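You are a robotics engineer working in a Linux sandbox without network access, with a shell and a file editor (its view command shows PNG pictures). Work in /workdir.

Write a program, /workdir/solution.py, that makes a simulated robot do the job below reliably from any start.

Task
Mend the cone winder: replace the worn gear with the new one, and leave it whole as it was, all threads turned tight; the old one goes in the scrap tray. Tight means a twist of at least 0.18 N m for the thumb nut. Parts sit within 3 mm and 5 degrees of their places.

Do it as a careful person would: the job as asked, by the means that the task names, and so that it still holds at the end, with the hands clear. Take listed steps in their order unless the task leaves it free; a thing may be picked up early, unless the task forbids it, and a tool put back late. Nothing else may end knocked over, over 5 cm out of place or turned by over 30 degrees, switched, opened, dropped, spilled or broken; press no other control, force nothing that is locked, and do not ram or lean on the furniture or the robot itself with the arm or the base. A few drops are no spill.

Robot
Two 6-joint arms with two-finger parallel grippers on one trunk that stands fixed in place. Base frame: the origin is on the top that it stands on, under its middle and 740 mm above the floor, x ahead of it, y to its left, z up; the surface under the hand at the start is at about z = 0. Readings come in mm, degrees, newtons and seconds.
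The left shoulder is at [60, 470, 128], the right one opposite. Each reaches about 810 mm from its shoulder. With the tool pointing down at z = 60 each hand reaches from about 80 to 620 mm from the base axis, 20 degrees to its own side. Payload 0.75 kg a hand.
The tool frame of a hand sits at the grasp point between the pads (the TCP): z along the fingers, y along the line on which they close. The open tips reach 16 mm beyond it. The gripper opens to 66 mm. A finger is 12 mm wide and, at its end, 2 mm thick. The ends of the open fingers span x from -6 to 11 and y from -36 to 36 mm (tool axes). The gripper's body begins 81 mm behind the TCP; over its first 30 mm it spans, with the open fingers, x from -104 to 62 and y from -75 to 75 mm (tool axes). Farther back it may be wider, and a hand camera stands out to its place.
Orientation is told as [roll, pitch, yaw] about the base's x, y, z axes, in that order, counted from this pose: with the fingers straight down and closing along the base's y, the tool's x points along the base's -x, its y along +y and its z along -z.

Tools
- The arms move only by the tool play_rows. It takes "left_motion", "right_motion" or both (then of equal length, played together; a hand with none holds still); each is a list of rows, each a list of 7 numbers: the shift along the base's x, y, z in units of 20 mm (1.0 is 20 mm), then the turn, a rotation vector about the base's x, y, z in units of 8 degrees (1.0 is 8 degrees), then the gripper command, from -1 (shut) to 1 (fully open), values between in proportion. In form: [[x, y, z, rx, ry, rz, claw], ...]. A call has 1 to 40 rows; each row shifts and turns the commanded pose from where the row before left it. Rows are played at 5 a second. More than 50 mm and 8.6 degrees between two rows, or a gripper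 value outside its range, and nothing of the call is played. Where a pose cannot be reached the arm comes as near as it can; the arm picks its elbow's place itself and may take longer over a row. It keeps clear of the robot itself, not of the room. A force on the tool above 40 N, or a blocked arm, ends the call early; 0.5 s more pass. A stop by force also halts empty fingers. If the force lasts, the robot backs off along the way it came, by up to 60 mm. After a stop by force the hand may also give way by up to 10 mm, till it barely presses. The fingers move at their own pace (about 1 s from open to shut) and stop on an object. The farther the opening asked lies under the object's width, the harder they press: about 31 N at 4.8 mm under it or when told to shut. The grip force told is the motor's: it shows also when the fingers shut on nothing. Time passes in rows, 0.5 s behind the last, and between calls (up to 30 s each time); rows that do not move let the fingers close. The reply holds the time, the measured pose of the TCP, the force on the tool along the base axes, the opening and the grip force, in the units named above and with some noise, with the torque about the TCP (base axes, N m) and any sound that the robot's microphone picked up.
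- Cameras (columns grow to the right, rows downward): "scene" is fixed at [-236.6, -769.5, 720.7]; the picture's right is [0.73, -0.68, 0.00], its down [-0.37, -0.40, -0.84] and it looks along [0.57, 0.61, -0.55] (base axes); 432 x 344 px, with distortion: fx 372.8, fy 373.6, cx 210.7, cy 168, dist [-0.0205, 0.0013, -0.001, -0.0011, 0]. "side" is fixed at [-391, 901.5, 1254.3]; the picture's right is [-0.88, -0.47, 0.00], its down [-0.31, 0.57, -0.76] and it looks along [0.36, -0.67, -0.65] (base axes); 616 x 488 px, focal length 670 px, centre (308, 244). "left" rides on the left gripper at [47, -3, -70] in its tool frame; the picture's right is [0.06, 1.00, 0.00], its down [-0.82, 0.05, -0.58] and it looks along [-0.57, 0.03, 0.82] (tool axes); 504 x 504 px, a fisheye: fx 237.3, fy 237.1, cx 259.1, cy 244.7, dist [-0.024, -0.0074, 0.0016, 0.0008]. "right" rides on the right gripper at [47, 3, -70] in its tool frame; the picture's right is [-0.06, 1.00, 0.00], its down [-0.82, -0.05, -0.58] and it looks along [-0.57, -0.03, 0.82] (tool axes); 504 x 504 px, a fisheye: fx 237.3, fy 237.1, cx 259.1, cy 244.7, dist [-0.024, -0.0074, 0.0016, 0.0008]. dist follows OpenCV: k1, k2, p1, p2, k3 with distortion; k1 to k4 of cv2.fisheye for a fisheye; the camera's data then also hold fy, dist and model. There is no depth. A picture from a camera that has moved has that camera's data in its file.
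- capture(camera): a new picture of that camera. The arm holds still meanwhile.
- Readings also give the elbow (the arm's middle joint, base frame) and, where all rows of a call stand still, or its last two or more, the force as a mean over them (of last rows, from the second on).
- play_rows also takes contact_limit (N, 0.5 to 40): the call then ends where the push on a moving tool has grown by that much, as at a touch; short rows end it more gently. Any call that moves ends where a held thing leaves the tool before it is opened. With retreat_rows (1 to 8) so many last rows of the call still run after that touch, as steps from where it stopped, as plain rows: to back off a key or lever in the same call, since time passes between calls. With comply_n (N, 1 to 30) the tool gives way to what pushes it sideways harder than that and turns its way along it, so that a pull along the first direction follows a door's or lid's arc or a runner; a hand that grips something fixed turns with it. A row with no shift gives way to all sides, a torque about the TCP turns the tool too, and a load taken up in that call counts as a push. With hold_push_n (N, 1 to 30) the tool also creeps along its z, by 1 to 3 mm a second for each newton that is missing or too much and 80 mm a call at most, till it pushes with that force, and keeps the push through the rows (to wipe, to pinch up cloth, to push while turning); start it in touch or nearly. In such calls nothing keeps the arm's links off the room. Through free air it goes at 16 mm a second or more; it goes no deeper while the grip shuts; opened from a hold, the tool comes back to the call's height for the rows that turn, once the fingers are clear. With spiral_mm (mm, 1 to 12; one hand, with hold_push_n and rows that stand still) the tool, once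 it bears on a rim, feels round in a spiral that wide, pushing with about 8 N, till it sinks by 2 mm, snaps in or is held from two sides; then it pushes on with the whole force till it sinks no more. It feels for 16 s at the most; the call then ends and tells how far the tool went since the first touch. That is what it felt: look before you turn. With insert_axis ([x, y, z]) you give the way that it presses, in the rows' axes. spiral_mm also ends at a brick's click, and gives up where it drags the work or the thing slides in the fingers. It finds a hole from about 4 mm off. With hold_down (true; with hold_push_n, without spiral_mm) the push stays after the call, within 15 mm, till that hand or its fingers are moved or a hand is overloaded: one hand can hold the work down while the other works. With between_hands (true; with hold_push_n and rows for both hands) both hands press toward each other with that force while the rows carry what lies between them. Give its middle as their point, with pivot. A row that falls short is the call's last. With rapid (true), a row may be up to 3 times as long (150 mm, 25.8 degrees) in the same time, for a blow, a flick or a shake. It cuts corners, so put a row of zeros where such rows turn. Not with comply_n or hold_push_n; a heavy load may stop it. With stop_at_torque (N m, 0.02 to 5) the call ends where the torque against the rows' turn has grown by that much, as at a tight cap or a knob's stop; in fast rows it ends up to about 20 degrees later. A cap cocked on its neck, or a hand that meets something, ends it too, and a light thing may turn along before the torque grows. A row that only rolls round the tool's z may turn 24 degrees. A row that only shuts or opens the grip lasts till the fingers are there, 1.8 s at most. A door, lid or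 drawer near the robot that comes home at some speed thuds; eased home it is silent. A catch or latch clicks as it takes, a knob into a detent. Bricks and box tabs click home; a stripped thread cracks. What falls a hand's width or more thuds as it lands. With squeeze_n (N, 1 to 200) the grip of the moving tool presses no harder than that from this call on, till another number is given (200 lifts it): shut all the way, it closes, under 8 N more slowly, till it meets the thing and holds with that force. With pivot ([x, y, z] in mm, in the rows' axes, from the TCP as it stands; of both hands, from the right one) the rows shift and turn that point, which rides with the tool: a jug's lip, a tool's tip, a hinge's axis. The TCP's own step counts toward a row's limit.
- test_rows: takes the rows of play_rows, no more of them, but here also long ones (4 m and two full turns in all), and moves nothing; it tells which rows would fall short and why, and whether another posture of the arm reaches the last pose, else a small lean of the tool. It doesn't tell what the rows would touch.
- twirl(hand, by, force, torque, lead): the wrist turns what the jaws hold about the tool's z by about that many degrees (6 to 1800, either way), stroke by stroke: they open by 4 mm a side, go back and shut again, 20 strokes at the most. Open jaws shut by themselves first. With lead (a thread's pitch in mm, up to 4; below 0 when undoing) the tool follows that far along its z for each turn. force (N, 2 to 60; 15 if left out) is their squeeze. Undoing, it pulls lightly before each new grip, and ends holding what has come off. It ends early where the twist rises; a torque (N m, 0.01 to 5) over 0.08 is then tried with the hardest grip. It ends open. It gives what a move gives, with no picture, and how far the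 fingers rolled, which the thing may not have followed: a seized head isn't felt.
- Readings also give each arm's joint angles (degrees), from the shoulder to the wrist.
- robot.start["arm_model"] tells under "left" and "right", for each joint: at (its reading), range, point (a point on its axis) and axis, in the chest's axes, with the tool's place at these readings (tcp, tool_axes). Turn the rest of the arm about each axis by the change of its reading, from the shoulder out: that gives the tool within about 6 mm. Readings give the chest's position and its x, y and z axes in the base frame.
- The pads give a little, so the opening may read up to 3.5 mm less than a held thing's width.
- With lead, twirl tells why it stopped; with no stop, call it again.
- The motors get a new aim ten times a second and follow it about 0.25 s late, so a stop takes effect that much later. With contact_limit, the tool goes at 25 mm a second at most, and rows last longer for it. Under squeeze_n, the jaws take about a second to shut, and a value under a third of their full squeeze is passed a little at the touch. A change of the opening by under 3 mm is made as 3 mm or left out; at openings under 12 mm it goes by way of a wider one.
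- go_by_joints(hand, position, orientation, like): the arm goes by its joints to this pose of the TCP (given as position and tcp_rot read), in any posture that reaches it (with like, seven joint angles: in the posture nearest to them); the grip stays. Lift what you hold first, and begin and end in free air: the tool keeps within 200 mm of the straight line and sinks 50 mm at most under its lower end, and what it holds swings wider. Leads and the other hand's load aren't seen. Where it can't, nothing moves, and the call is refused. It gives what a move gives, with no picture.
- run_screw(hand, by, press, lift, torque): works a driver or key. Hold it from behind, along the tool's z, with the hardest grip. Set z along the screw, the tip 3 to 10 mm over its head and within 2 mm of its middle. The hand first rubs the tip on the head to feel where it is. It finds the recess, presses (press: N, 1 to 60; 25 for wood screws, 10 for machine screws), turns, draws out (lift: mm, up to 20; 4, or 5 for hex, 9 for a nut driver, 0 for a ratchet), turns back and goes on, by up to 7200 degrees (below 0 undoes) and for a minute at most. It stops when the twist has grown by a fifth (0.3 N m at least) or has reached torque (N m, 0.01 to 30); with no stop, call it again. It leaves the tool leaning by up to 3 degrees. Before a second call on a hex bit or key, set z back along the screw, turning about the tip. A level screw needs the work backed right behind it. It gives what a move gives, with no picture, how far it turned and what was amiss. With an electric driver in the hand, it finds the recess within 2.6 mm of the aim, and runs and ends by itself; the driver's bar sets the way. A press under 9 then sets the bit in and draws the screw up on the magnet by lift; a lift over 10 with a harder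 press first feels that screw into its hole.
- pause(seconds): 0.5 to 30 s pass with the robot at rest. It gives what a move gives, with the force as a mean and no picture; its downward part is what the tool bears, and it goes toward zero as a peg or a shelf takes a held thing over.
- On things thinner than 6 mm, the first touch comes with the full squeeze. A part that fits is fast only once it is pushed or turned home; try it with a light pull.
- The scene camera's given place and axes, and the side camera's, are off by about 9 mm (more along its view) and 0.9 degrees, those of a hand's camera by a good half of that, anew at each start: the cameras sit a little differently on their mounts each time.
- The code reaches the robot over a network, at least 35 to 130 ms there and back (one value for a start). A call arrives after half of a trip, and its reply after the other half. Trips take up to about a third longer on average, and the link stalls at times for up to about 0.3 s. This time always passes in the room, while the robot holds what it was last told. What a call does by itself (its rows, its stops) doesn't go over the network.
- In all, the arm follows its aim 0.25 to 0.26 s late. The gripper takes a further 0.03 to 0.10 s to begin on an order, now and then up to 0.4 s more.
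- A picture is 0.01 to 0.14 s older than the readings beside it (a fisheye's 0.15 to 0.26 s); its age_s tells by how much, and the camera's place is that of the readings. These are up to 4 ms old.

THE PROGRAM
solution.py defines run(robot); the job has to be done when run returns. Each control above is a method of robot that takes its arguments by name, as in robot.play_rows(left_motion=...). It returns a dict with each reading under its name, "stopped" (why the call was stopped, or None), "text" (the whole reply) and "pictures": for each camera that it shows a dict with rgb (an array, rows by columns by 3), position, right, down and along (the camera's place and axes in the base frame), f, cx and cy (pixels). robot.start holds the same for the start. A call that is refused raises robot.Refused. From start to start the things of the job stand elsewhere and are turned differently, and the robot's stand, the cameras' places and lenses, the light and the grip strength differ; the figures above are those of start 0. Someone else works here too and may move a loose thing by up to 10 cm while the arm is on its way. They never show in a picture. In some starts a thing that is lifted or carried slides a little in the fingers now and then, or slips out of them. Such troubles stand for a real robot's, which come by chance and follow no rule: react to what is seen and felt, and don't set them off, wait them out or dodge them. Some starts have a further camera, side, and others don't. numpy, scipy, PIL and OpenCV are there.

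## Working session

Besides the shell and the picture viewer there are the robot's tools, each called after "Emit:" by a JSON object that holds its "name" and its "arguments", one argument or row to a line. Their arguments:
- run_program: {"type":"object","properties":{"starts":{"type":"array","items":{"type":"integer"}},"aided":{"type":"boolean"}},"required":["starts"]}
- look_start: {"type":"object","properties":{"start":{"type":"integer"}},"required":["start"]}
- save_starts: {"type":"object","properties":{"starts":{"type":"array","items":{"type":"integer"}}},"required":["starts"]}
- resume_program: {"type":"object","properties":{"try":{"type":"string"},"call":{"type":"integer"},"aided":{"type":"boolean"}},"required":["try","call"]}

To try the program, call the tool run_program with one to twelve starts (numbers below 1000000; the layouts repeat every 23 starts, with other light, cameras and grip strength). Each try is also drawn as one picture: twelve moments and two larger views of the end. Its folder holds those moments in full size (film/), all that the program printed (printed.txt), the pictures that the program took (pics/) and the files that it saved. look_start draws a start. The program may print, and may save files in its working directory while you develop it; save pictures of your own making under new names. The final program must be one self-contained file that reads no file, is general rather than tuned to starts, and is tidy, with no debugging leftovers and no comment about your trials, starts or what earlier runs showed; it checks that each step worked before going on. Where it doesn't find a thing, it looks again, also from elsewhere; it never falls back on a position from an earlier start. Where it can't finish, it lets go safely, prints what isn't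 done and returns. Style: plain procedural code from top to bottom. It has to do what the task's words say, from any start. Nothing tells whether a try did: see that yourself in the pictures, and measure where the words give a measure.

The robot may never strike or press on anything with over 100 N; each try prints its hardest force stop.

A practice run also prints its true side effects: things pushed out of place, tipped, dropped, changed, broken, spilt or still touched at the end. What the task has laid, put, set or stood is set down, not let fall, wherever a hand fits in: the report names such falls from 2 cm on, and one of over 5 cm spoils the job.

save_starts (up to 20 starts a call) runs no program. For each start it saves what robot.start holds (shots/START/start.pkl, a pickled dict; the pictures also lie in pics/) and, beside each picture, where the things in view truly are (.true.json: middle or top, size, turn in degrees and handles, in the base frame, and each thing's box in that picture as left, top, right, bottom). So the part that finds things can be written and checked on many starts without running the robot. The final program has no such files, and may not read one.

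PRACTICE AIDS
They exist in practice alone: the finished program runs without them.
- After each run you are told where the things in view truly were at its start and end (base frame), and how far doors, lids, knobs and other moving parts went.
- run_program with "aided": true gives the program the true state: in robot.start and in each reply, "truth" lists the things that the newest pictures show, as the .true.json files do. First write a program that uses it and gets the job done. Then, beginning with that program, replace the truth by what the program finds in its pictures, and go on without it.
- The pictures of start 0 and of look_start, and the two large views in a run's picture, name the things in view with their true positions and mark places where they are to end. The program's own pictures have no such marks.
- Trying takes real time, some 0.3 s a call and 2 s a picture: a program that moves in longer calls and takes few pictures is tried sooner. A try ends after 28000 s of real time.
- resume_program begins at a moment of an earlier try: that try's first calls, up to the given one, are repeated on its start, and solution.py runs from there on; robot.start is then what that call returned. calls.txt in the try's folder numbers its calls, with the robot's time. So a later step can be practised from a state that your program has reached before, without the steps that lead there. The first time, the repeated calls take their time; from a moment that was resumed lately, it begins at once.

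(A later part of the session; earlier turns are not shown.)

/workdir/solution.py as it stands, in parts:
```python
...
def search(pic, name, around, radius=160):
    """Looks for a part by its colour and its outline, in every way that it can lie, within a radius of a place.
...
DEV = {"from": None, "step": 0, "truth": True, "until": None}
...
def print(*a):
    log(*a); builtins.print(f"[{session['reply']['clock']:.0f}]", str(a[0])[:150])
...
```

Emit:
{"name": "run_program", "arguments": {
  "starts": [324,202,207,208,209,211,400,404]
}}

```text
start 324: the program ran to its end; ended at 1059 s after 617 calls; force stops 0; side effects: none; picture: runs/050_start324/film.png
truly, at the start (base frame, mm): drive gear middle [255.0, 82.0, 58.0], turned -90.0 degrees; spindle gear middle [255.0, -40.0, 58.0], turned -90.0 degrees; new gear middle [234.0, -227.0, 23.0], turned 104.0 degrees; bridge plate middle [255.0, 30.0, 62.0], turned -90.0 degrees; thumb nut middle [255.0, 10.0, 75.0], turned -90.0 degrees; winding head middle [255.0, -40.0, 104.0], turned -90.0 degrees; winder crank middle [255.0, 99.0, 96.0], turned -90.0 degrees; worn gear middle [255.0, 10.0, 44.0], turned -84.0 degrees; scrap tray top [270.0, -340.0, 15.0], turned -90.0 degrees; cone winder base middle [255.0, 30.0, 44.0], turned -90.0 degrees; cone winder project board middle [320.0, -70.0, 6.0], turned -90.0 degrees; scrap tray middle [270.0, -340.0, 22.0], turned -90.0 degrees; cone winder leaflet middle [584.0, -412.0, 133.0], turned -90.0 degrees
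truly, at the end (base frame, mm): drive gear middle [254.0, 84.0, 58.0], turned -90.0 degrees; spindle gear middle [253.0, -38.0, 58.0], turned -90.0 degrees; new gear middle [254.0, 12.0, 44.0], turned 104.0 degrees; bridge plate middle [254.0, 32.0, 62.0], turned -90.0 degrees; thumb nut middle [254.0, 12.0, 75.0], turned -47.0 degrees; winding head middle [253.0, -38.0, 103.0], turned -94.0 degrees; winder crank middle [254.0, 101.0, 96.0], turned -90.0 degrees; worn gear middle [269.0, -339.0, 27.0], turned -85.0 degrees; scrap tray top [270.0, -339.0, 15.0], turned -90.0 degrees; scrap tray middle [270.0, -339.0, 22.0], turned -90.0 degrees; cone winder project board middle [320.0, -69.0, 6.0], turned -90.0 degrees; cone winder base middle [254.0, 32.0, 44.0], turned -90.0 degrees; blue t-shirt middle [422.0, 421.0, 34.0], its own corners (two of the hem, then the upper outer ends) [[422.0, 352.0, 2.0], [422.0, 409.0, 1.0], [516.0, 450.0, 1.0], [340.0, 362.0, 5.0]], the middle of its top edge [427.0, 512.0, 2.0], 21% lying open; cone winder leaflet middle [584.0, -412.0, 133.0], turned -90.0 degrees; ribbon reel middle [640.0, 315.0, 11.0], turned -20.0 degrees; paper tape roll middle [650.0, 220.0, 8.0], turned -90.0 degrees
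[562] Mishap: the left arm was stopped on its way (stopped in row 6 (left hand): the held thing left the tool; the commanded pose is now the measured one)
[1059] The cone winder is mended, and the worn gear is in the scrap tray.

start 202: the program ran to its end; ended at 1007 s after 584 calls; force stops 0; side effects: none; picture: runs/050_start202/film.png
truly, at the start (base frame, mm): drive gear middle [255.0, 82.0, 58.0], turned -90.0 degrees; spindle gear middle [255.0, -40.0, 58.0], turned -90.0 degrees; new gear middle [233.0, -226.0, 23.0], turned 59.0 degrees; bridge plate middle [255.0, 30.0, 62.0], turned -90.0 degrees; thumb nut middle [255.0, 10.0, 75.0], turned -90.0 degrees; winding head middle [255.0, -40.0, 104.0], turned -90.0 degrees; winder crank middle [255.0, 99.0, 96.0], turned -90.0 degrees; worn gear middle [255.0, 10.0, 44.0], turned -84.0 degrees; scrap tray top [270.0, -340.0, 15.0], turned -90.0 degrees; cone winder base middle [255.0, 30.0, 44.0], turned -90.0 degrees; scrap tray middle [270.0, -340.0, 22.0], turned -90.0 degrees; cone winder project board middle [320.0, -70.0, 6.0], turned -90.0 degrees; cone winder leaflet middle [583.0, -390.0, 133.0], turned -92.0 degrees; blue t-shirt middle [422.0, 421.0, 34.0], its own corners (two of the hem, then the upper outer ends) [[422.0, 352.0, 2.0], [422.0, 409.0, 1.0], [516.0, 450.0, 1.0], [340.0, 362.0, 5.0]], the middle of its top edge [427.0, 512.0, 2.0], 21% lying open; paper tape roll middle [650.0, 220.0, 8.0], turned -90.0 degrees; ribbon reel middle [640.0, 315.0, 11.0], turned -20.0 degrees
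truly, at the end (base frame, mm): drive gear middle [255.0, 82.0, 58.0], turned -91.0 degrees; spindle gear middle [254.0, -40.0, 58.0], turned -90.0 degrees; new gear middle [255.0, 10.0, 44.0], turned 59.0 degrees; bridge plate middle [255.0, 31.0, 62.0], turned -90.0 degrees; thumb nut middle [254.0, 10.0, 75.0], turned -57.0 degrees; winding head middle [254.0, -40.0, 103.0], turned -91.0 degrees; winder crank middle [255.0, 99.0, 95.0], turned -91.0 degrees; worn gear middle [271.0, -340.0, 27.0], turned -85.0 degrees; scrap tray top [270.0, -340.0, 15.0], turned -90.0 degrees; scrap tray middle [270.0, -340.0, 22.0], turned -90.0 degrees; cone winder project board middle [320.0, -70.0, 6.0], turned -90.0 degrees; cone winder base middle [255.0, 30.0, 44.0], turned -90.0 degrees; blue t-shirt middle [422.0, 421.0, 34.0], its own corners (two of the hem, then the upper outer ends) [[422.0, 352.0, 2.0], [422.0, 409.0, 1.0], [516.0, 450.0, 1.0], [340.0, 362.0, 5.0]], the middle of its top edge [427.0, 512.0, 2.0], 21% lying open; cone winder leaflet middle [583.0, -390.0, 133.0], turned -92.0 degrees; ribbon reel middle [640.0, 315.0, 11.0], turned -20.0 degrees; paper tape roll middle [650.0, 220.0, 8.0], turned -90.0 degrees
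[1007] The cone winder is mended, and the worn gear is in the scrap tray.

start 207: the program ran to its end; ended at 1055 s after 598 calls; force stops 0; side effects: none; picture: runs/050_start207/film.png
truly, at the start (base frame, mm): drive gear middle [255.0, 82.0, 58.0], turned -90.0 degrees; spindle gear middle [255.0, -40.0, 58.0], turned -90.0 degrees; new gear middle [208.0, -172.0, 23.0], turned -121.0 degrees; bridge plate middle [255.0, 30.0, 62.0], turned -90.0 degrees; thumb nut middle [255.0, 10.0, 75.0], turned -90.0 degrees; winding head middle [255.0, -40.0, 104.0], turned -90.0 degrees; winder crank middle [255.0, 99.0, 96.0], turned -90.0 degrees; worn gear middle [255.0, 10.0, 44.0], turned -84.0 degrees; scrap tray top [270.0, -340.0, 15.0], turned -90.0 degrees; cone winder base middle [255.0, 30.0, 44.0], turned -90.0 degrees; scrap tray middle [270.0, -340.0, 22.0], turned -90.0 degrees; cone winder project board middle [320.0, -70.0, 6.0], turned -90.0 degrees; cone winder leaflet middle [574.0, -405.0, 133.0], turned -90.0 degrees; blue t-shirt middle [422.0, 421.0, 34.0], its own corners (two of the hem, then the upper outer ends) [[422.0, 352.0, 2.0], [422.0, 409.0, 1.0], [516.0, 450.0, 1.0], [340.0, 362.0, 5.0]], the middle of its top edge [427.0, 512.0, 2.0], 21% lying open
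truly, at the end (base frame, mm): drive gear middle [254.0, 82.0, 58.0], turned -91.0 degrees; spindle gear middle [253.0, -40.0, 58.0], turned -91.0 degrees; new gear middle [253.0, 10.0, 44.0], turned -121.0 degrees; bridge plate middle [254.0, 30.0, 62.0], turned -90.0 degrees; thumb nut middle [253.0, 10.0, 75.0], turned 130.0 degrees; winding head middle [253.0, -40.0, 103.0], turned -91.0 degrees; winder crank middle [254.0, 99.0, 96.0], turned -90.0 degrees; worn gear middle [270.0, -339.0, 27.0], turned -87.0 degrees; scrap tray top [270.0, -340.0, 15.0], turned -90.0 degrees; scrap tray middle [270.0, -340.0, 22.0], turned -90.0 degrees; cone winder project board middle [320.0, -70.0, 6.0], turned -90.0 degrees; cone winder base middle [254.0, 30.0, 44.0], turned -90.0 degrees; blue t-shirt middle [422.0, 421.0, 34.0], its own corners (two of the hem, then the upper outer ends) [[422.0, 352.0, 2.0], [422.0, 409.0, 1.0], [516.0, 450.0, 1.0], [340.0, 362.0, 5.0]], the middle of its top edge [427.0, 512.0, 2.0], 21% lying open; cone winder leaflet middle [574.0, -405.0, 133.0], turned -90.0 degrees; ribbon reel middle [640.0, 315.0, 11.0], turned -20.0 degrees; paper tape roll middle [650.0, 220.0, 8.0], turned -90.0 degrees
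[1055] The cone winder is mended, and the worn gear is in the scrap tray.

start 208: the program ran to its end; ended at 1008 s after 575 calls; force stops 0; side effects: none; picture: runs/050_start208/film.png
truly, at the start (base frame, mm): drive gear middle [255.0, 82.0, 58.0], turned -90.0 degrees; spindle gear middle [255.0, -40.0, 58.0], turned -90.0 degrees; new gear middle [161.0, -240.0, 19.0], turned -94.0 degrees; bridge plate middle [255.0, 30.0, 62.0], turned -90.0 degrees; thumb nut middle [255.0, 10.0, 75.0], turned -90.0 degrees; winding head middle [255.0, -40.0, 104.0], turned -90.0 degrees; winder crank middle [255.0, 99.0, 96.0], turned -90.0 degrees; worn gear middle [255.0, 10.0, 44.0], turned -84.0 degrees; scrap tray top [270.0, -340.0, 15.0], turned -90.0 degrees; cone winder base middle [255.0, 30.0, 44.0], turned -90.0 degrees; cone winder project board middle [320.0, -70.0, 6.0], turned -90.0 degrees; scrap tray middle [270.0, -340.0, 22.0], turned -90.0 degrees; cone winder leaflet middle [580.0, -402.0, 133.0], turned -91.0 degrees; paper tape roll middle [650.0, 220.0, 8.0], turned -90.0 degrees; blue t-shirt middle [422.0, 421.0, 34.0], its own corners (two of the hem, then the upper outer ends) [[422.0, 352.0, 2.0], [422.0, 409.0, 1.0], [516.0, 450.0, 1.0], [340.0, 362.0, 5.0]], the middle of its top edge [427.0, 512.0, 2.0], 21% lying open; ribbon reel middle [640.0, 315.0, 11.0], turned -20.0 degrees
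truly, at the end (base frame, mm): drive gear middle [253.0, 85.0, 58.0], turned -94.0 degrees; spindle gear middle [251.0, -37.0, 58.0], turned -92.0 degrees; new gear middle [252.0, 13.0, 44.0], turned -170.0 degrees; bridge plate middle [253.0, 33.0, 62.0], turned -91.0 degrees; thumb nut middle [252.0, 13.0, 75.0], turned -52.0 degrees; winding head middle [251.0, -37.0, 103.0], turned -90.0 degrees; winder crank middle [254.0, 102.0, 96.0], turned -91.0 degrees; worn gear middle [271.0, -338.0, 27.0], turned -84.0 degrees; scrap tray top [270.0, -339.0, 15.0], turned -90.0 degrees; scrap tray middle [270.0, -339.0, 22.0], turned -90.0 degrees; cone winder project board middle [320.0, -69.0, 6.0], turned -90.0 degrees; cone winder base middle [252.0, 33.0, 44.0], turned -91.0 degrees; blue t-shirt middle [422.0, 421.0, 34.0], its own corners (two of the hem, then the upper outer ends) [[422.0, 352.0, 2.0], [422.0, 409.0, 1.0], [516.0, 450.0, 1.0], [340.0, 362.0, 5.0]], the middle of its top edge [427.0, 512.0, 2.0], 21% lying open; cone winder leaflet middle [580.0, -402.0, 133.0], turned -91.0 degrees; ribbon reel middle [640.0, 315.0, 11.0], turned -20.0 degrees; paper tape roll middle [650.0, 220.0, 8.0], turned -90.0 degrees
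[1008] The cone winder is mended, and the worn gear is in the scrap tray.

start 209: the program ran to its end; ended at 1073 s after 607 calls; force stops 0; side effects: none; picture: runs/050_start209/film.png
truly, at the start (base frame, mm): drive gear middle [255.0, 82.0, 58.0], turned -90.0 degrees; spindle gear middle [255.0, -40.0, 58.0], turned -90.0 degrees; new gear middle [234.0, -227.0, 23.0], turned 104.0 degrees; bridge plate middle [255.0, 30.0, 62.0], turned -90.0 degrees; thumb nut middle [255.0, 10.0, 75.0], turned -90.0 degrees; winding head middle [255.0, -40.0, 104.0], turned -90.0 degrees; winder crank middle [255.0, 99.0, 96.0], turned -90.0 degrees; worn gear middle [255.0, 10.0, 44.0], turned -84.0 degrees; scrap tray top [270.0, -340.0, 15.0], turned -90.0 degrees; cone winder base middle [255.0, 30.0, 44.0], turned -90.0 degrees; scrap tray middle [270.0, -340.0, 22.0], turned -90.0 degrees; cone winder project board middle [320.0, -70.0, 6.0], turned -90.0 degrees; cone winder leaflet middle [584.0, -412.0, 133.0], turned -90.0 degrees; blue t-shirt middle [422.0, 421.0, 34.0], its own corners (two of the hem, then the upper outer ends) [[422.0, 352.0, 2.0], [422.0, 409.0, 1.0], [516.0, 450.0, 1.0], [340.0, 362.0, 5.0]], the middle of its top edge [427.0, 512.0, 2.0], 21% lying open; paper tape roll middle [650.0, 220.0, 8.0], turned -90.0 degrees; ribbon reel middle [640.0, 315.0, 11.0], turned -20.0 degrees
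truly, at the end (base frame, mm): drive gear middle [254.0, 83.0, 58.0], turned -91.0 degrees; spindle gear middle [254.0, -39.0, 58.0], turned -90.0 degrees; new gear middle [254.0, 11.0, 44.0], turned 103.0 degrees; bridge plate middle [255.0, 32.0, 62.0], turned -90.0 degrees; thumb nut middle [254.0, 11.0, 75.0], turned -46.0 degrees; winding head middle [254.0, -39.0, 103.0], turned -91.0 degrees; winder crank middle [254.0, 100.0, 96.0], turned -90.0 degrees; worn gear middle [272.0, -337.0, 27.0], turned -86.0 degrees; scrap tray top [270.0, -339.0, 15.0], turned -90.0 degrees; scrap tray middle [270.0, -339.0, 22.0], turned -90.0 degrees; cone winder project board middle [320.0, -69.0, 6.0], turned -90.0 degrees; cone winder base middle [254.0, 31.0, 44.0], turned -90.0 degrees; blue t-shirt middle [422.0, 421.0, 34.0], its own corners (two of the hem, then the upper outer ends) [[422.0, 352.0, 2.0], [422.0, 409.0, 1.0], [516.0, 450.0, 1.0], [340.0, 362.0, 5.0]], the middle of its top edge [427.0, 512.0, 2.0], 21% lying open; cone winder leaflet middle [584.0, -412.0, 133.0], turned -90.0 degrees; ribbon reel middle [640.0, 315.0, 11.0], turned -20.0 degrees; paper tape roll middle [650.0, 220.0, 8.0], turned -90.0 degrees
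[1072] The cone winder is mended, and the worn gear is in the scrap tray.

start 211: the program ran to its end; ended at 1054 s after 608 calls; force stops 0; side effects: none; picture: runs/050_start211/film.png
truly, at the start (base frame, mm): drive gear middle [255.0, 82.0, 58.0], turned -90.0 degrees; spindle gear middle [255.0, -40.0, 58.0], turned -90.0 degrees; new gear middle [186.0, -207.0, 23.0], turned 177.0 degrees; bridge plate middle [255.0, 30.0, 62.0], turned -90.0 degrees; thumb nut middle [255.0, 10.0, 75.0], turned -90.0 degrees; winding head middle [255.0, -40.0, 104.0], turned -90.0 degrees; winder crank middle [255.0, 99.0, 96.0], turned -90.0 degrees; worn gear middle [255.0, 10.0, 44.0], turned -84.0 degrees; scrap tray top [270.0, -340.0, 15.0], turned -90.0 degrees; cone winder base middle [255.0, 30.0, 44.0], turned -90.0 degrees; cone winder project board middle [320.0, -70.0, 6.0], turned -90.0 degrees; scrap tray middle [270.0, -340.0, 22.0], turned -90.0 degrees; blue t-shirt middle [422.0, 421.0, 34.0], its own corners (two of the hem, then the upper outer ends) [[422.0, 352.0, 2.0], [422.0, 409.0, 1.0], [516.0, 450.0, 1.0], [340.0, 362.0, 5.0]], the middle of its top edge [427.0, 512.0, 2.0], 21% lying open; paper tape roll middle [650.0, 220.0, 8.0], turned -90.0 degrees; ribbon reel middle [640.0, 315.0, 11.0], turned -20.0 degrees; cone winder leaflet middle [586.0, -409.0, 133.0], turned -89.0 degrees
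truly, at the end (base frame, mm): drive gear middle [254.0, 83.0, 58.0], turned -92.0 degrees; spindle gear middle [252.0, -39.0, 58.0], turned -92.0 degrees; new gear middle [253.0, 11.0, 44.0], turned 174.0 degrees; bridge plate middle [253.0, 32.0, 62.0], turned -91.0 degrees; thumb nut middle [253.0, 11.0, 75.0], turned -48.0 degrees; winding head middle [252.0, -39.0, 103.0], turned -90.0 degrees; winder crank middle [254.0, 100.0, 96.0], turned -91.0 degrees; worn gear middle [269.0, -340.0, 27.0], turned -85.0 degrees; scrap tray top [270.0, -340.0, 15.0], turned -90.0 degrees; scrap tray middle [270.0, -340.0, 22.0], turned -90.0 degrees; cone winder project board middle [320.0, -70.0, 6.0], turned -90.0 degrees; cone winder base middle [253.0, 31.0, 44.0], turned -91.0 degrees; blue t-shirt middle [422.0, 421.0, 34.0], its own corners (two of the hem, then the upper outer ends) [[422.0, 352.0, 2.0], [422.0, 409.0, 1.0], [516.0, 450.0, 1.0], [340.0, 362.0, 5.0]], the middle of its top edge [427.0, 512.0, 2.0], 21% lying open; cone winder leaflet middle [586.0, -409.0, 133.0], turned -89.0 degrees; paper tape roll middle [650.0, 220.0, 8.0], turned -90.0 degrees; yarn cake middle [630.0, 430.0, 30.0], turned -70.0 degrees
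[1054] The cone winder is mended, and the worn gear is in the scrap tray.

start 400: the program ran to its end; ended at 1013 s after 565 calls; force stops 0; side effects: none; picture: runs/050_start400/film.png
truly, at the start (base frame, mm): drive gear middle [205.0, 132.0, 58.0], turned -90.0 degrees; spindle gear middle [205.0, 10.0, 58.0], turned -90.0 degrees; new gear middle [138.0, -124.0, 23.0], turned 19.0 degrees; bridge plate middle [205.0, 80.0, 62.0], turned -90.0 degrees; thumb nut middle [205.0, 60.0, 75.0], turned -90.0 degrees; winding head middle [205.0, 10.0, 104.0], turned -90.0 degrees; winder crank middle [205.0, 149.0, 96.0], turned -90.0 degrees; worn gear middle [205.0, 60.0, 44.0], turned -84.0 degrees; scrap tray top [220.0, -290.0, 15.0], turned -90.0 degrees; cone winder project board middle [270.0, -20.0, 6.0], turned -90.0 degrees; cone winder base middle [205.0, 80.0, 44.0], turned -90.0 degrees; scrap tray middle [220.0, -290.0, 22.0], turned -90.0 degrees; blue t-shirt middle [372.0, 471.0, 34.0], its own corners (two of the hem, then the upper outer ends) [[372.0, 402.0, 2.0], [372.0, 459.0, 1.0], [466.0, 500.0, 1.0], [290.0, 412.0, 5.0]], the middle of its top edge [377.0, 562.0, 2.0], 21% lying open; paper tape roll middle [600.0, 270.0, 8.0], turned -90.0 degrees; ribbon reel middle [590.0, 365.0, 11.0], turned -20.0 degrees; cone winder leaflet middle [531.0, -393.0, 133.0], turned -89.0 degrees
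truly, at the end (base frame, mm): drive gear middle [205.0, 132.0, 58.0], turned -91.0 degrees; spindle gear middle [205.0, 11.0, 58.0], turned -90.0 degrees; new gear middle [205.0, 60.0, 44.0], turned 19.0 degrees; bridge plate middle [204.0, 81.0, 62.0], turned -90.0 degrees; thumb nut middle [205.0, 60.0, 75.0], turned -53.0 degrees; winding head middle [204.0, 11.0, 103.0], turned -91.0 degrees; winder crank middle [205.0, 149.0, 96.0], turned -90.0 degrees; worn gear middle [219.0, -290.0, 27.0], turned -85.0 degrees; scrap tray top [220.0, -290.0, 15.0], turned -90.0 degrees; scrap tray middle [220.0, -290.0, 22.0], turned -90.0 degrees; cone winder project board middle [270.0, -20.0, 6.0], turned -90.0 degrees; cone winder base middle [205.0, 80.0, 44.0], turned -90.0 degrees; blue t-shirt middle [372.0, 471.0, 34.0], its own corners (two of the hem, then the upper outer ends) [[372.0, 402.0, 2.0], [372.0, 459.0, 1.0], [466.0, 500.0, 1.0], [290.0, 412.0, 5.0]], the middle of its top edge [377.0, 562.0, 2.0], 21% lying open; cone winder leaflet middle [531.0, -393.0, 133.0], turned -89.0 degrees; ribbon reel middle [590.0, 365.0, 11.0], turned -20.0 degrees; paper tape roll middle [600.0, 270.0, 8.0], turned -90.0 degrees
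[1013] The cone winder is mended, and the worn gear is in the scrap tray.

start 404: the program ran to its end; ended at 1024 s after 587 calls; force stops 0; side effects: none; picture: runs/050_start404/film.png
truly, at the start (base frame, mm): drive gear middle [205.0, 132.0, 58.0], turned -90.0 degrees; spindle gear middle [205.0, 10.0, 58.0], turned -90.0 degrees; new gear middle [168.0, -166.0, 23.0], turned -54.0 degrees; bridge plate middle [205.0, 80.0, 62.0], turned -90.0 degrees; thumb nut middle [205.0, 60.0, 75.0], turned -90.0 degrees; winding head middle [205.0, 10.0, 104.0], turned -90.0 degrees; winder crank middle [205.0, 149.0, 96.0], turned -90.0 degrees; worn gear middle [205.0, 60.0, 44.0], turned -84.0 degrees; scrap tray top [220.0, -290.0, 15.0], turned -90.0 degrees; cone winder base middle [205.0, 80.0, 44.0], turned -90.0 degrees; cone winder project board middle [270.0, -20.0, 6.0], turned -90.0 degrees; scrap tray middle [220.0, -290.0, 22.0], turned -90.0 degrees; cone winder leaflet middle [531.0, -382.0, 133.0], turned -90.0 degrees; paper tape roll middle [600.0, 270.0, 8.0], turned -90.0 degrees; blue t-shirt middle [372.0, 471.0, 34.0], its own corners (two of the hem, then the upper outer ends) [[372.0, 402.0, 2.0], [372.0, 459.0, 1.0], [466.0, 500.0, 1.0], [290.0, 412.0, 5.0]], the middle of its top edge [377.0, 562.0, 2.0], 21% lying open; ribbon reel middle [590.0, 365.0, 11.0], turned -20.0 degrees
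truly, at the end (base frame, mm): drive gear middle [204.0, 132.0, 58.0], turned -90.0 degrees; spindle gear middle [205.0, 10.0, 58.0], turned -90.0 degrees; new gear middle [204.0, 60.0, 44.0], turned -56.0 degrees; bridge plate middle [204.0, 80.0, 62.0], turned -90.0 degrees; thumb nut middle [205.0, 60.0, 75.0], turned -52.0 degrees; winding head middle [205.0, 10.0, 103.0], turned -91.0 degrees; winder crank middle [204.0, 149.0, 96.0], turned -90.0 degrees; worn gear middle [221.0, -290.0, 27.0], turned -93.0 degrees; scrap tray top [220.0, -290.0, 15.0], turned -90.0 degrees; scrap tray middle [220.0, -290.0, 22.0], turned -90.0 degrees; cone winder project board middle [270.0, -20.0, 6.0], turned -90.0 degrees; cone winder base middle [204.0, 80.0, 44.0], turned -90.0 degrees; blue t-shirt middle [372.0, 471.0, 34.0], its own corners (two of the hem, then the upper outer ends) [[372.0, 402.0, 2.0], [372.0, 459.0, 1.0], [466.0, 500.0, 1.0], [290.0, 412.0, 5.0]], the middle of its top edge [377.0, 562.0, 2.0], 21% lying open; cone winder leaflet middle [531.0, -382.0, 133.0], turned -90.0 degrees; ribbon reel middle [590.0, 365.0, 11.0], turned -20.0 degrees; paper tape roll middle [600.0, 270.0, 8.0], turned -90.0 degrees
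[1024] The cone winder is mended, and the worn gear is in the scrap tray.
```

```bash
cd /workdir; for r in runs/050_*; do echo $r; grep -h "mount\|tighten\|Mishap\|seated nut\|trim failed" $r/log.txt | cut -c1-200; done; sed -n 1,8p runs/050_start324/log.txt | cut -c1-170
```

```text
runs/050_start202
[17] mount right 1.0 [-3.95  1.73  8.12  0.05  0.01 -0.02]
[69] mount left 1.0 [-0.14  0.51 -3.67 -0.04 -0.11  0.85]
[846] tighten [0.   0.09 0.2  0.24 0.27 0.34 0.37 0.34 0.46 0.44]
[850] seated nut 88 0.86 [0.05 0.02 0.25 0.07 0.   0.  ]
runs/050_start207
[16] mount right 1.0 [-2.75  1.4   9.8  -0.01 -0.01 -0.19]
[69] mount left 1.0 [ 0.83  1.55 -0.5   0.12 -0.02 -0.  ]
[885] tighten [0.   0.42 0.43]
[890] seated nut 89 0.86 [0.11 0.12 0.45 0.07 0.   0.  ]
runs/050_start208
[16] mount right 1.0 [ 0.75 -2.24  4.58  0.03  0.08 -0.12]
[68] mount left 1.0 [-0.42  1.44  7.45  0.07  0.03  0.16]
[866] tighten [0.   0.34 0.45 0.41]
[870] seated nut 91 0.9 [0.02 0.07 0.3  0.08 0.   0.  ]
runs/050_start209
[17] mount right 0.94 [-1.92  6.03  0.81 -0.04 -0.03 -0.04]
[24] mount right 1.0 [-1.92  6.02  0.83 -0.03 -0.04 -0.05]
[76] mount left 1.0 [-5.88  4.06 11.24 -0.08 -0.06 -0.11]
[900] tighten [0.   0.37 0.38 0.41]
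[905] seated nut 73 0.72 [-0.21 -0.12  0.43  0.18  0.    0.  ]
runs/050_start211
[16] mount right 1.0 [-1.49  4.94 17.93 -0.    0.05 -1.17]
[68] mount left 1.0 [-0.35 -0.13  2.08 -0.1  -0.05  0.07]
[909] tighten [0.   0.41 0.4 ]
[913] seated nut 86 0.83 [-0.01  0.03  0.18  0.05  0.    0.  ]
runs/050_start324
[17] mount right 1.0 [-1.04 -5.9   2.85  0.11 -0.06 -0.92]
[69] mount left 1.0 [-1.48  5.48  6.87 -0.   -0.03 -0.07]
[562] Mishap: the left arm was stopped on its way (stopped in row 6 (left hand): the held thing left the tool; the commanded pose is now the measured one)
[900] tighten [0.   0.42 0.46]
[904] seated nut 90 0.88 [0.03 0.12 0.87 0.12 0.   0.  ]
runs/050_start400
[16] mount right 1.0 [-5.78  1.01  4.94  0.06 -0.05 -0.11]
[69] mount left 1.0 [ 0.08  6.29  7.34  0.09 -0.01  0.1 ]
[862] tighten [0.   0.45 0.39]
[866] seated nut 87 0.85 [0.11 0.13 0.09 0.13 0.   0.  ]
runs/050_start404
[16] mount right 0.97 [-5.5   1.1  -7.53  0.02 -0.05 -0.45]
[69] mount left 1.0 [-3.31  7.71 -1.48 -0.14 -0.06  0.23]
[888] tighten [0.   0.45 0.42]
[892] seated nut 91 0.88 [0.12 0.18 0.65 0.14 0.   0.  ]
[17] mount right 1.0 [-1.04 -5.9   2.85  0.11 -0.06 -0.92]
[24] look right bo175/175 ba225/243 br120/136 nu71/90 he53/58 cr101/104 [-12.04  -1.44   6.02  -0.98  -3.2   -0.27] [ 48. -60. 192.] [-0.04  0.02 -0.  ] [0. 0. 0.]
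[28] look right bo199/199 ba183/185 br99/100 nu87/92 he56/58 cr21/21 [-0.38  0.03 -0.12 -0.32 -0.14  0.07] [ 20. -70. 192.] [-0.13  0.01  0.01] [-0.02  0.01 -0.  ]
[32] look right bo260/260 ba208/244 br100/117 nu72/84 he66/66 cr74/74 [-0.06  0.64 -0.52 -0.08  0.    0.12] [  1. -92. 193.] [-0.06 -0.   -0.04] [-0.05  0.02  0.01]
[41] look right bo182/182 ba172/204 br115/124 nu71/85 he80/81 cr94/110 [ 0.33 -0.08  0.12  0.11  0.11  0.04] [  1. -70. 184.] [-0.03 -0.01  0.04] [-0.04  0.01 -0.  ]
[47] look right bo111/111 ba153/190 br93/125 nu84/88 he80/83 cr36/36 [ 0.3   0.1   0.05 -0.07  0.09 -0.04] [  1. -80. 186.] [-0.08  0.04  0.05] [-0.04  0.01  0.  ]
[47] travel right [  1. -80. 186.] [  20. -230.  195.] -40 at 195
[69] mount left 1.0 [-1.48  5.48  6.87 -0.   -0.03 -0.07]
```

View /workdir/runs/050_start324/film.png

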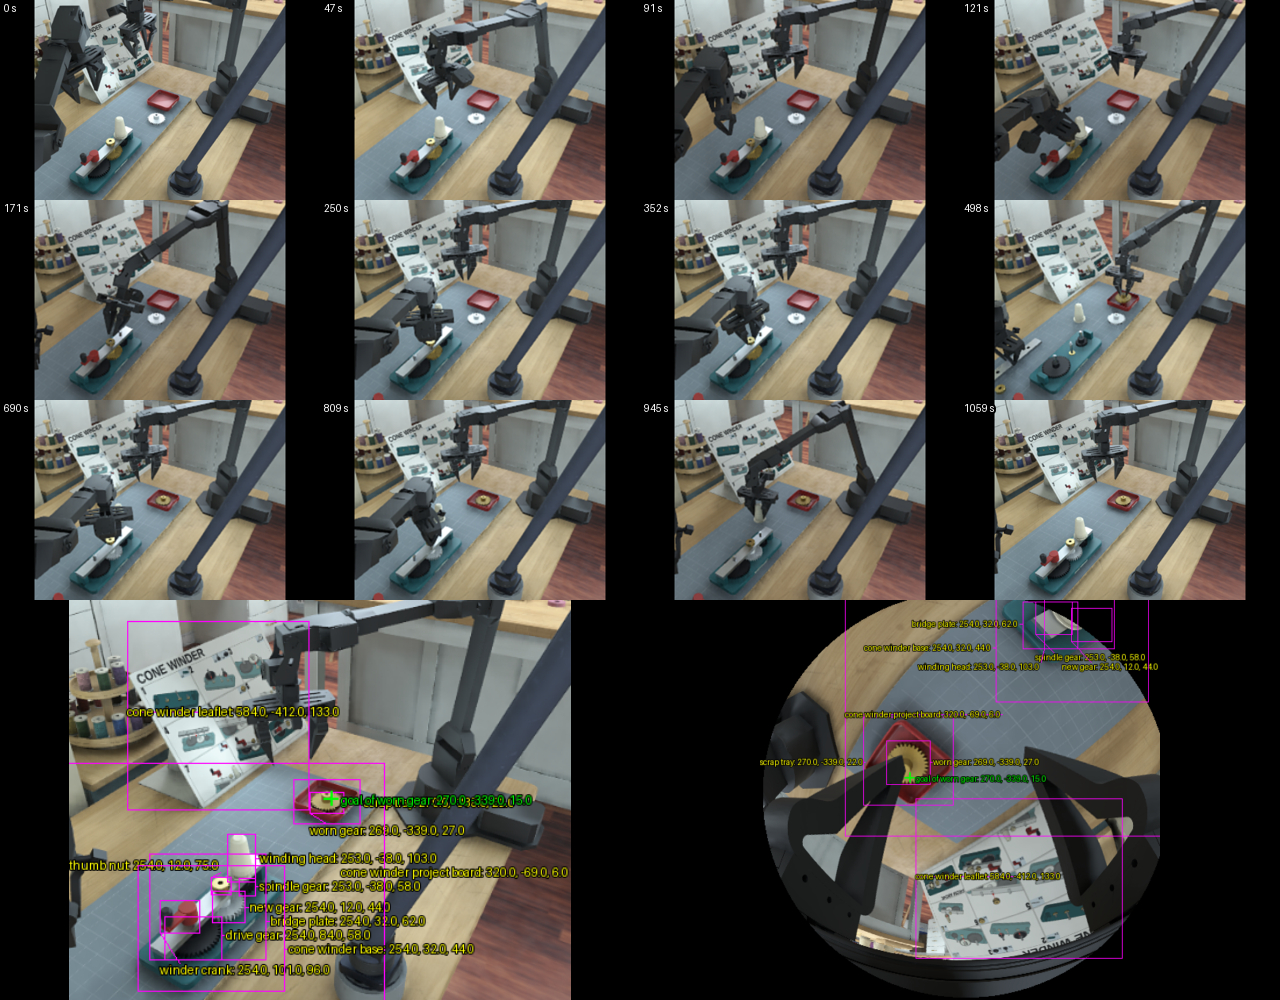

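```bash
cd /workdir
cat > dev/final.py <<'E'
import re
s=''.join(open(f'/workdir/dev/{f}.py').read() for f in ('p1_vision','p2_shapes','p3_arm','p4_look','p5_handle','p6_job'))
out=[l for l in s.split('\n') if not re.match(r'\s*(log\(|keep\(|status\(|truth\(|DEV\b)',l)]
s='\n'.join(out)
assert not re.search(r'(?<![.\w])(log|keep|status|truth)\(|DEV',s)
open('/workdir/solution.py','w').write(s)
compile(s,'solution.py','exec')
print(len(out),'lines; longest',max(map(len,out)))
E
python3 dev/final.py; python3 -m pyflakes solution.py 2>&1 | head; python3 - <<'E'
import ast,re
s=open('/workdir/solution.py').read(); t=ast.parse(s)
names=[n.name for n in t.body if isinstance(n,(ast.FunctionDef,ast.ClassDef))]+[x.id for n in t.body if isinstance(n,ast.Assign) for tg in n.targets for x in ast.walk(tg) if isinstance(x,ast.Name)]
used=[n.id for n in ast.walk(t) if isinstance(n,ast.Name) and isinstance(n.ctx,ast.Load)]
print('unused globals',[n for n in names if n not in used])
import collections
print('dups',[n for n,c in collections.Counter(names).items() if c>1])
for f in ast.walk(t):
    if isinstance(f,ast.FunctionDef):
        st={n.id for n in ast.walk(f) if isinstance(n,ast.Name) and isinstance(n.ctx,ast.Store)}|{a.arg for a in f.args.args}
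        ld={n.id for n in ast.walk(f) if isinstance(n,ast.Name) and isinstance(n.ctx,ast.Load)}
        if st-ld-{'_'}: print('unused in',f.name,st-ld-{'_'})
        if st&set(names): print('shadow',f.name,st&set(names))
print([ (i+1,len(l)) for i,l in enumerate(s.split('\n')) if len(l)>125])
E
```

```text
1880 lines; longest 144
python3.13: No module named pyflakes
unused globals ['run', 'X']
dups []
shadow solid {'other'}
shadow outline {'sight'}
shadow find_edges {'line'}
shadow fit {'line'}
unused in check_grip {'count'}
unused in carrying {'hand'}
unused in grip_seated_nut {'count'}
[(171, 132), (333, 126), (361, 127), (393, 128), (398, 142), (493, 128), (538, 126), (658, 131), (1028, 135), (1110, 132), (1112, 135), (1122, 127), (1137, 140), (1149, 144), (1189, 126), (1192, 132), (1200, 126), (1265, 128), (1316, 126), (1327, 127), (1389, 139), (1464, 142), (1592, 126)]
```

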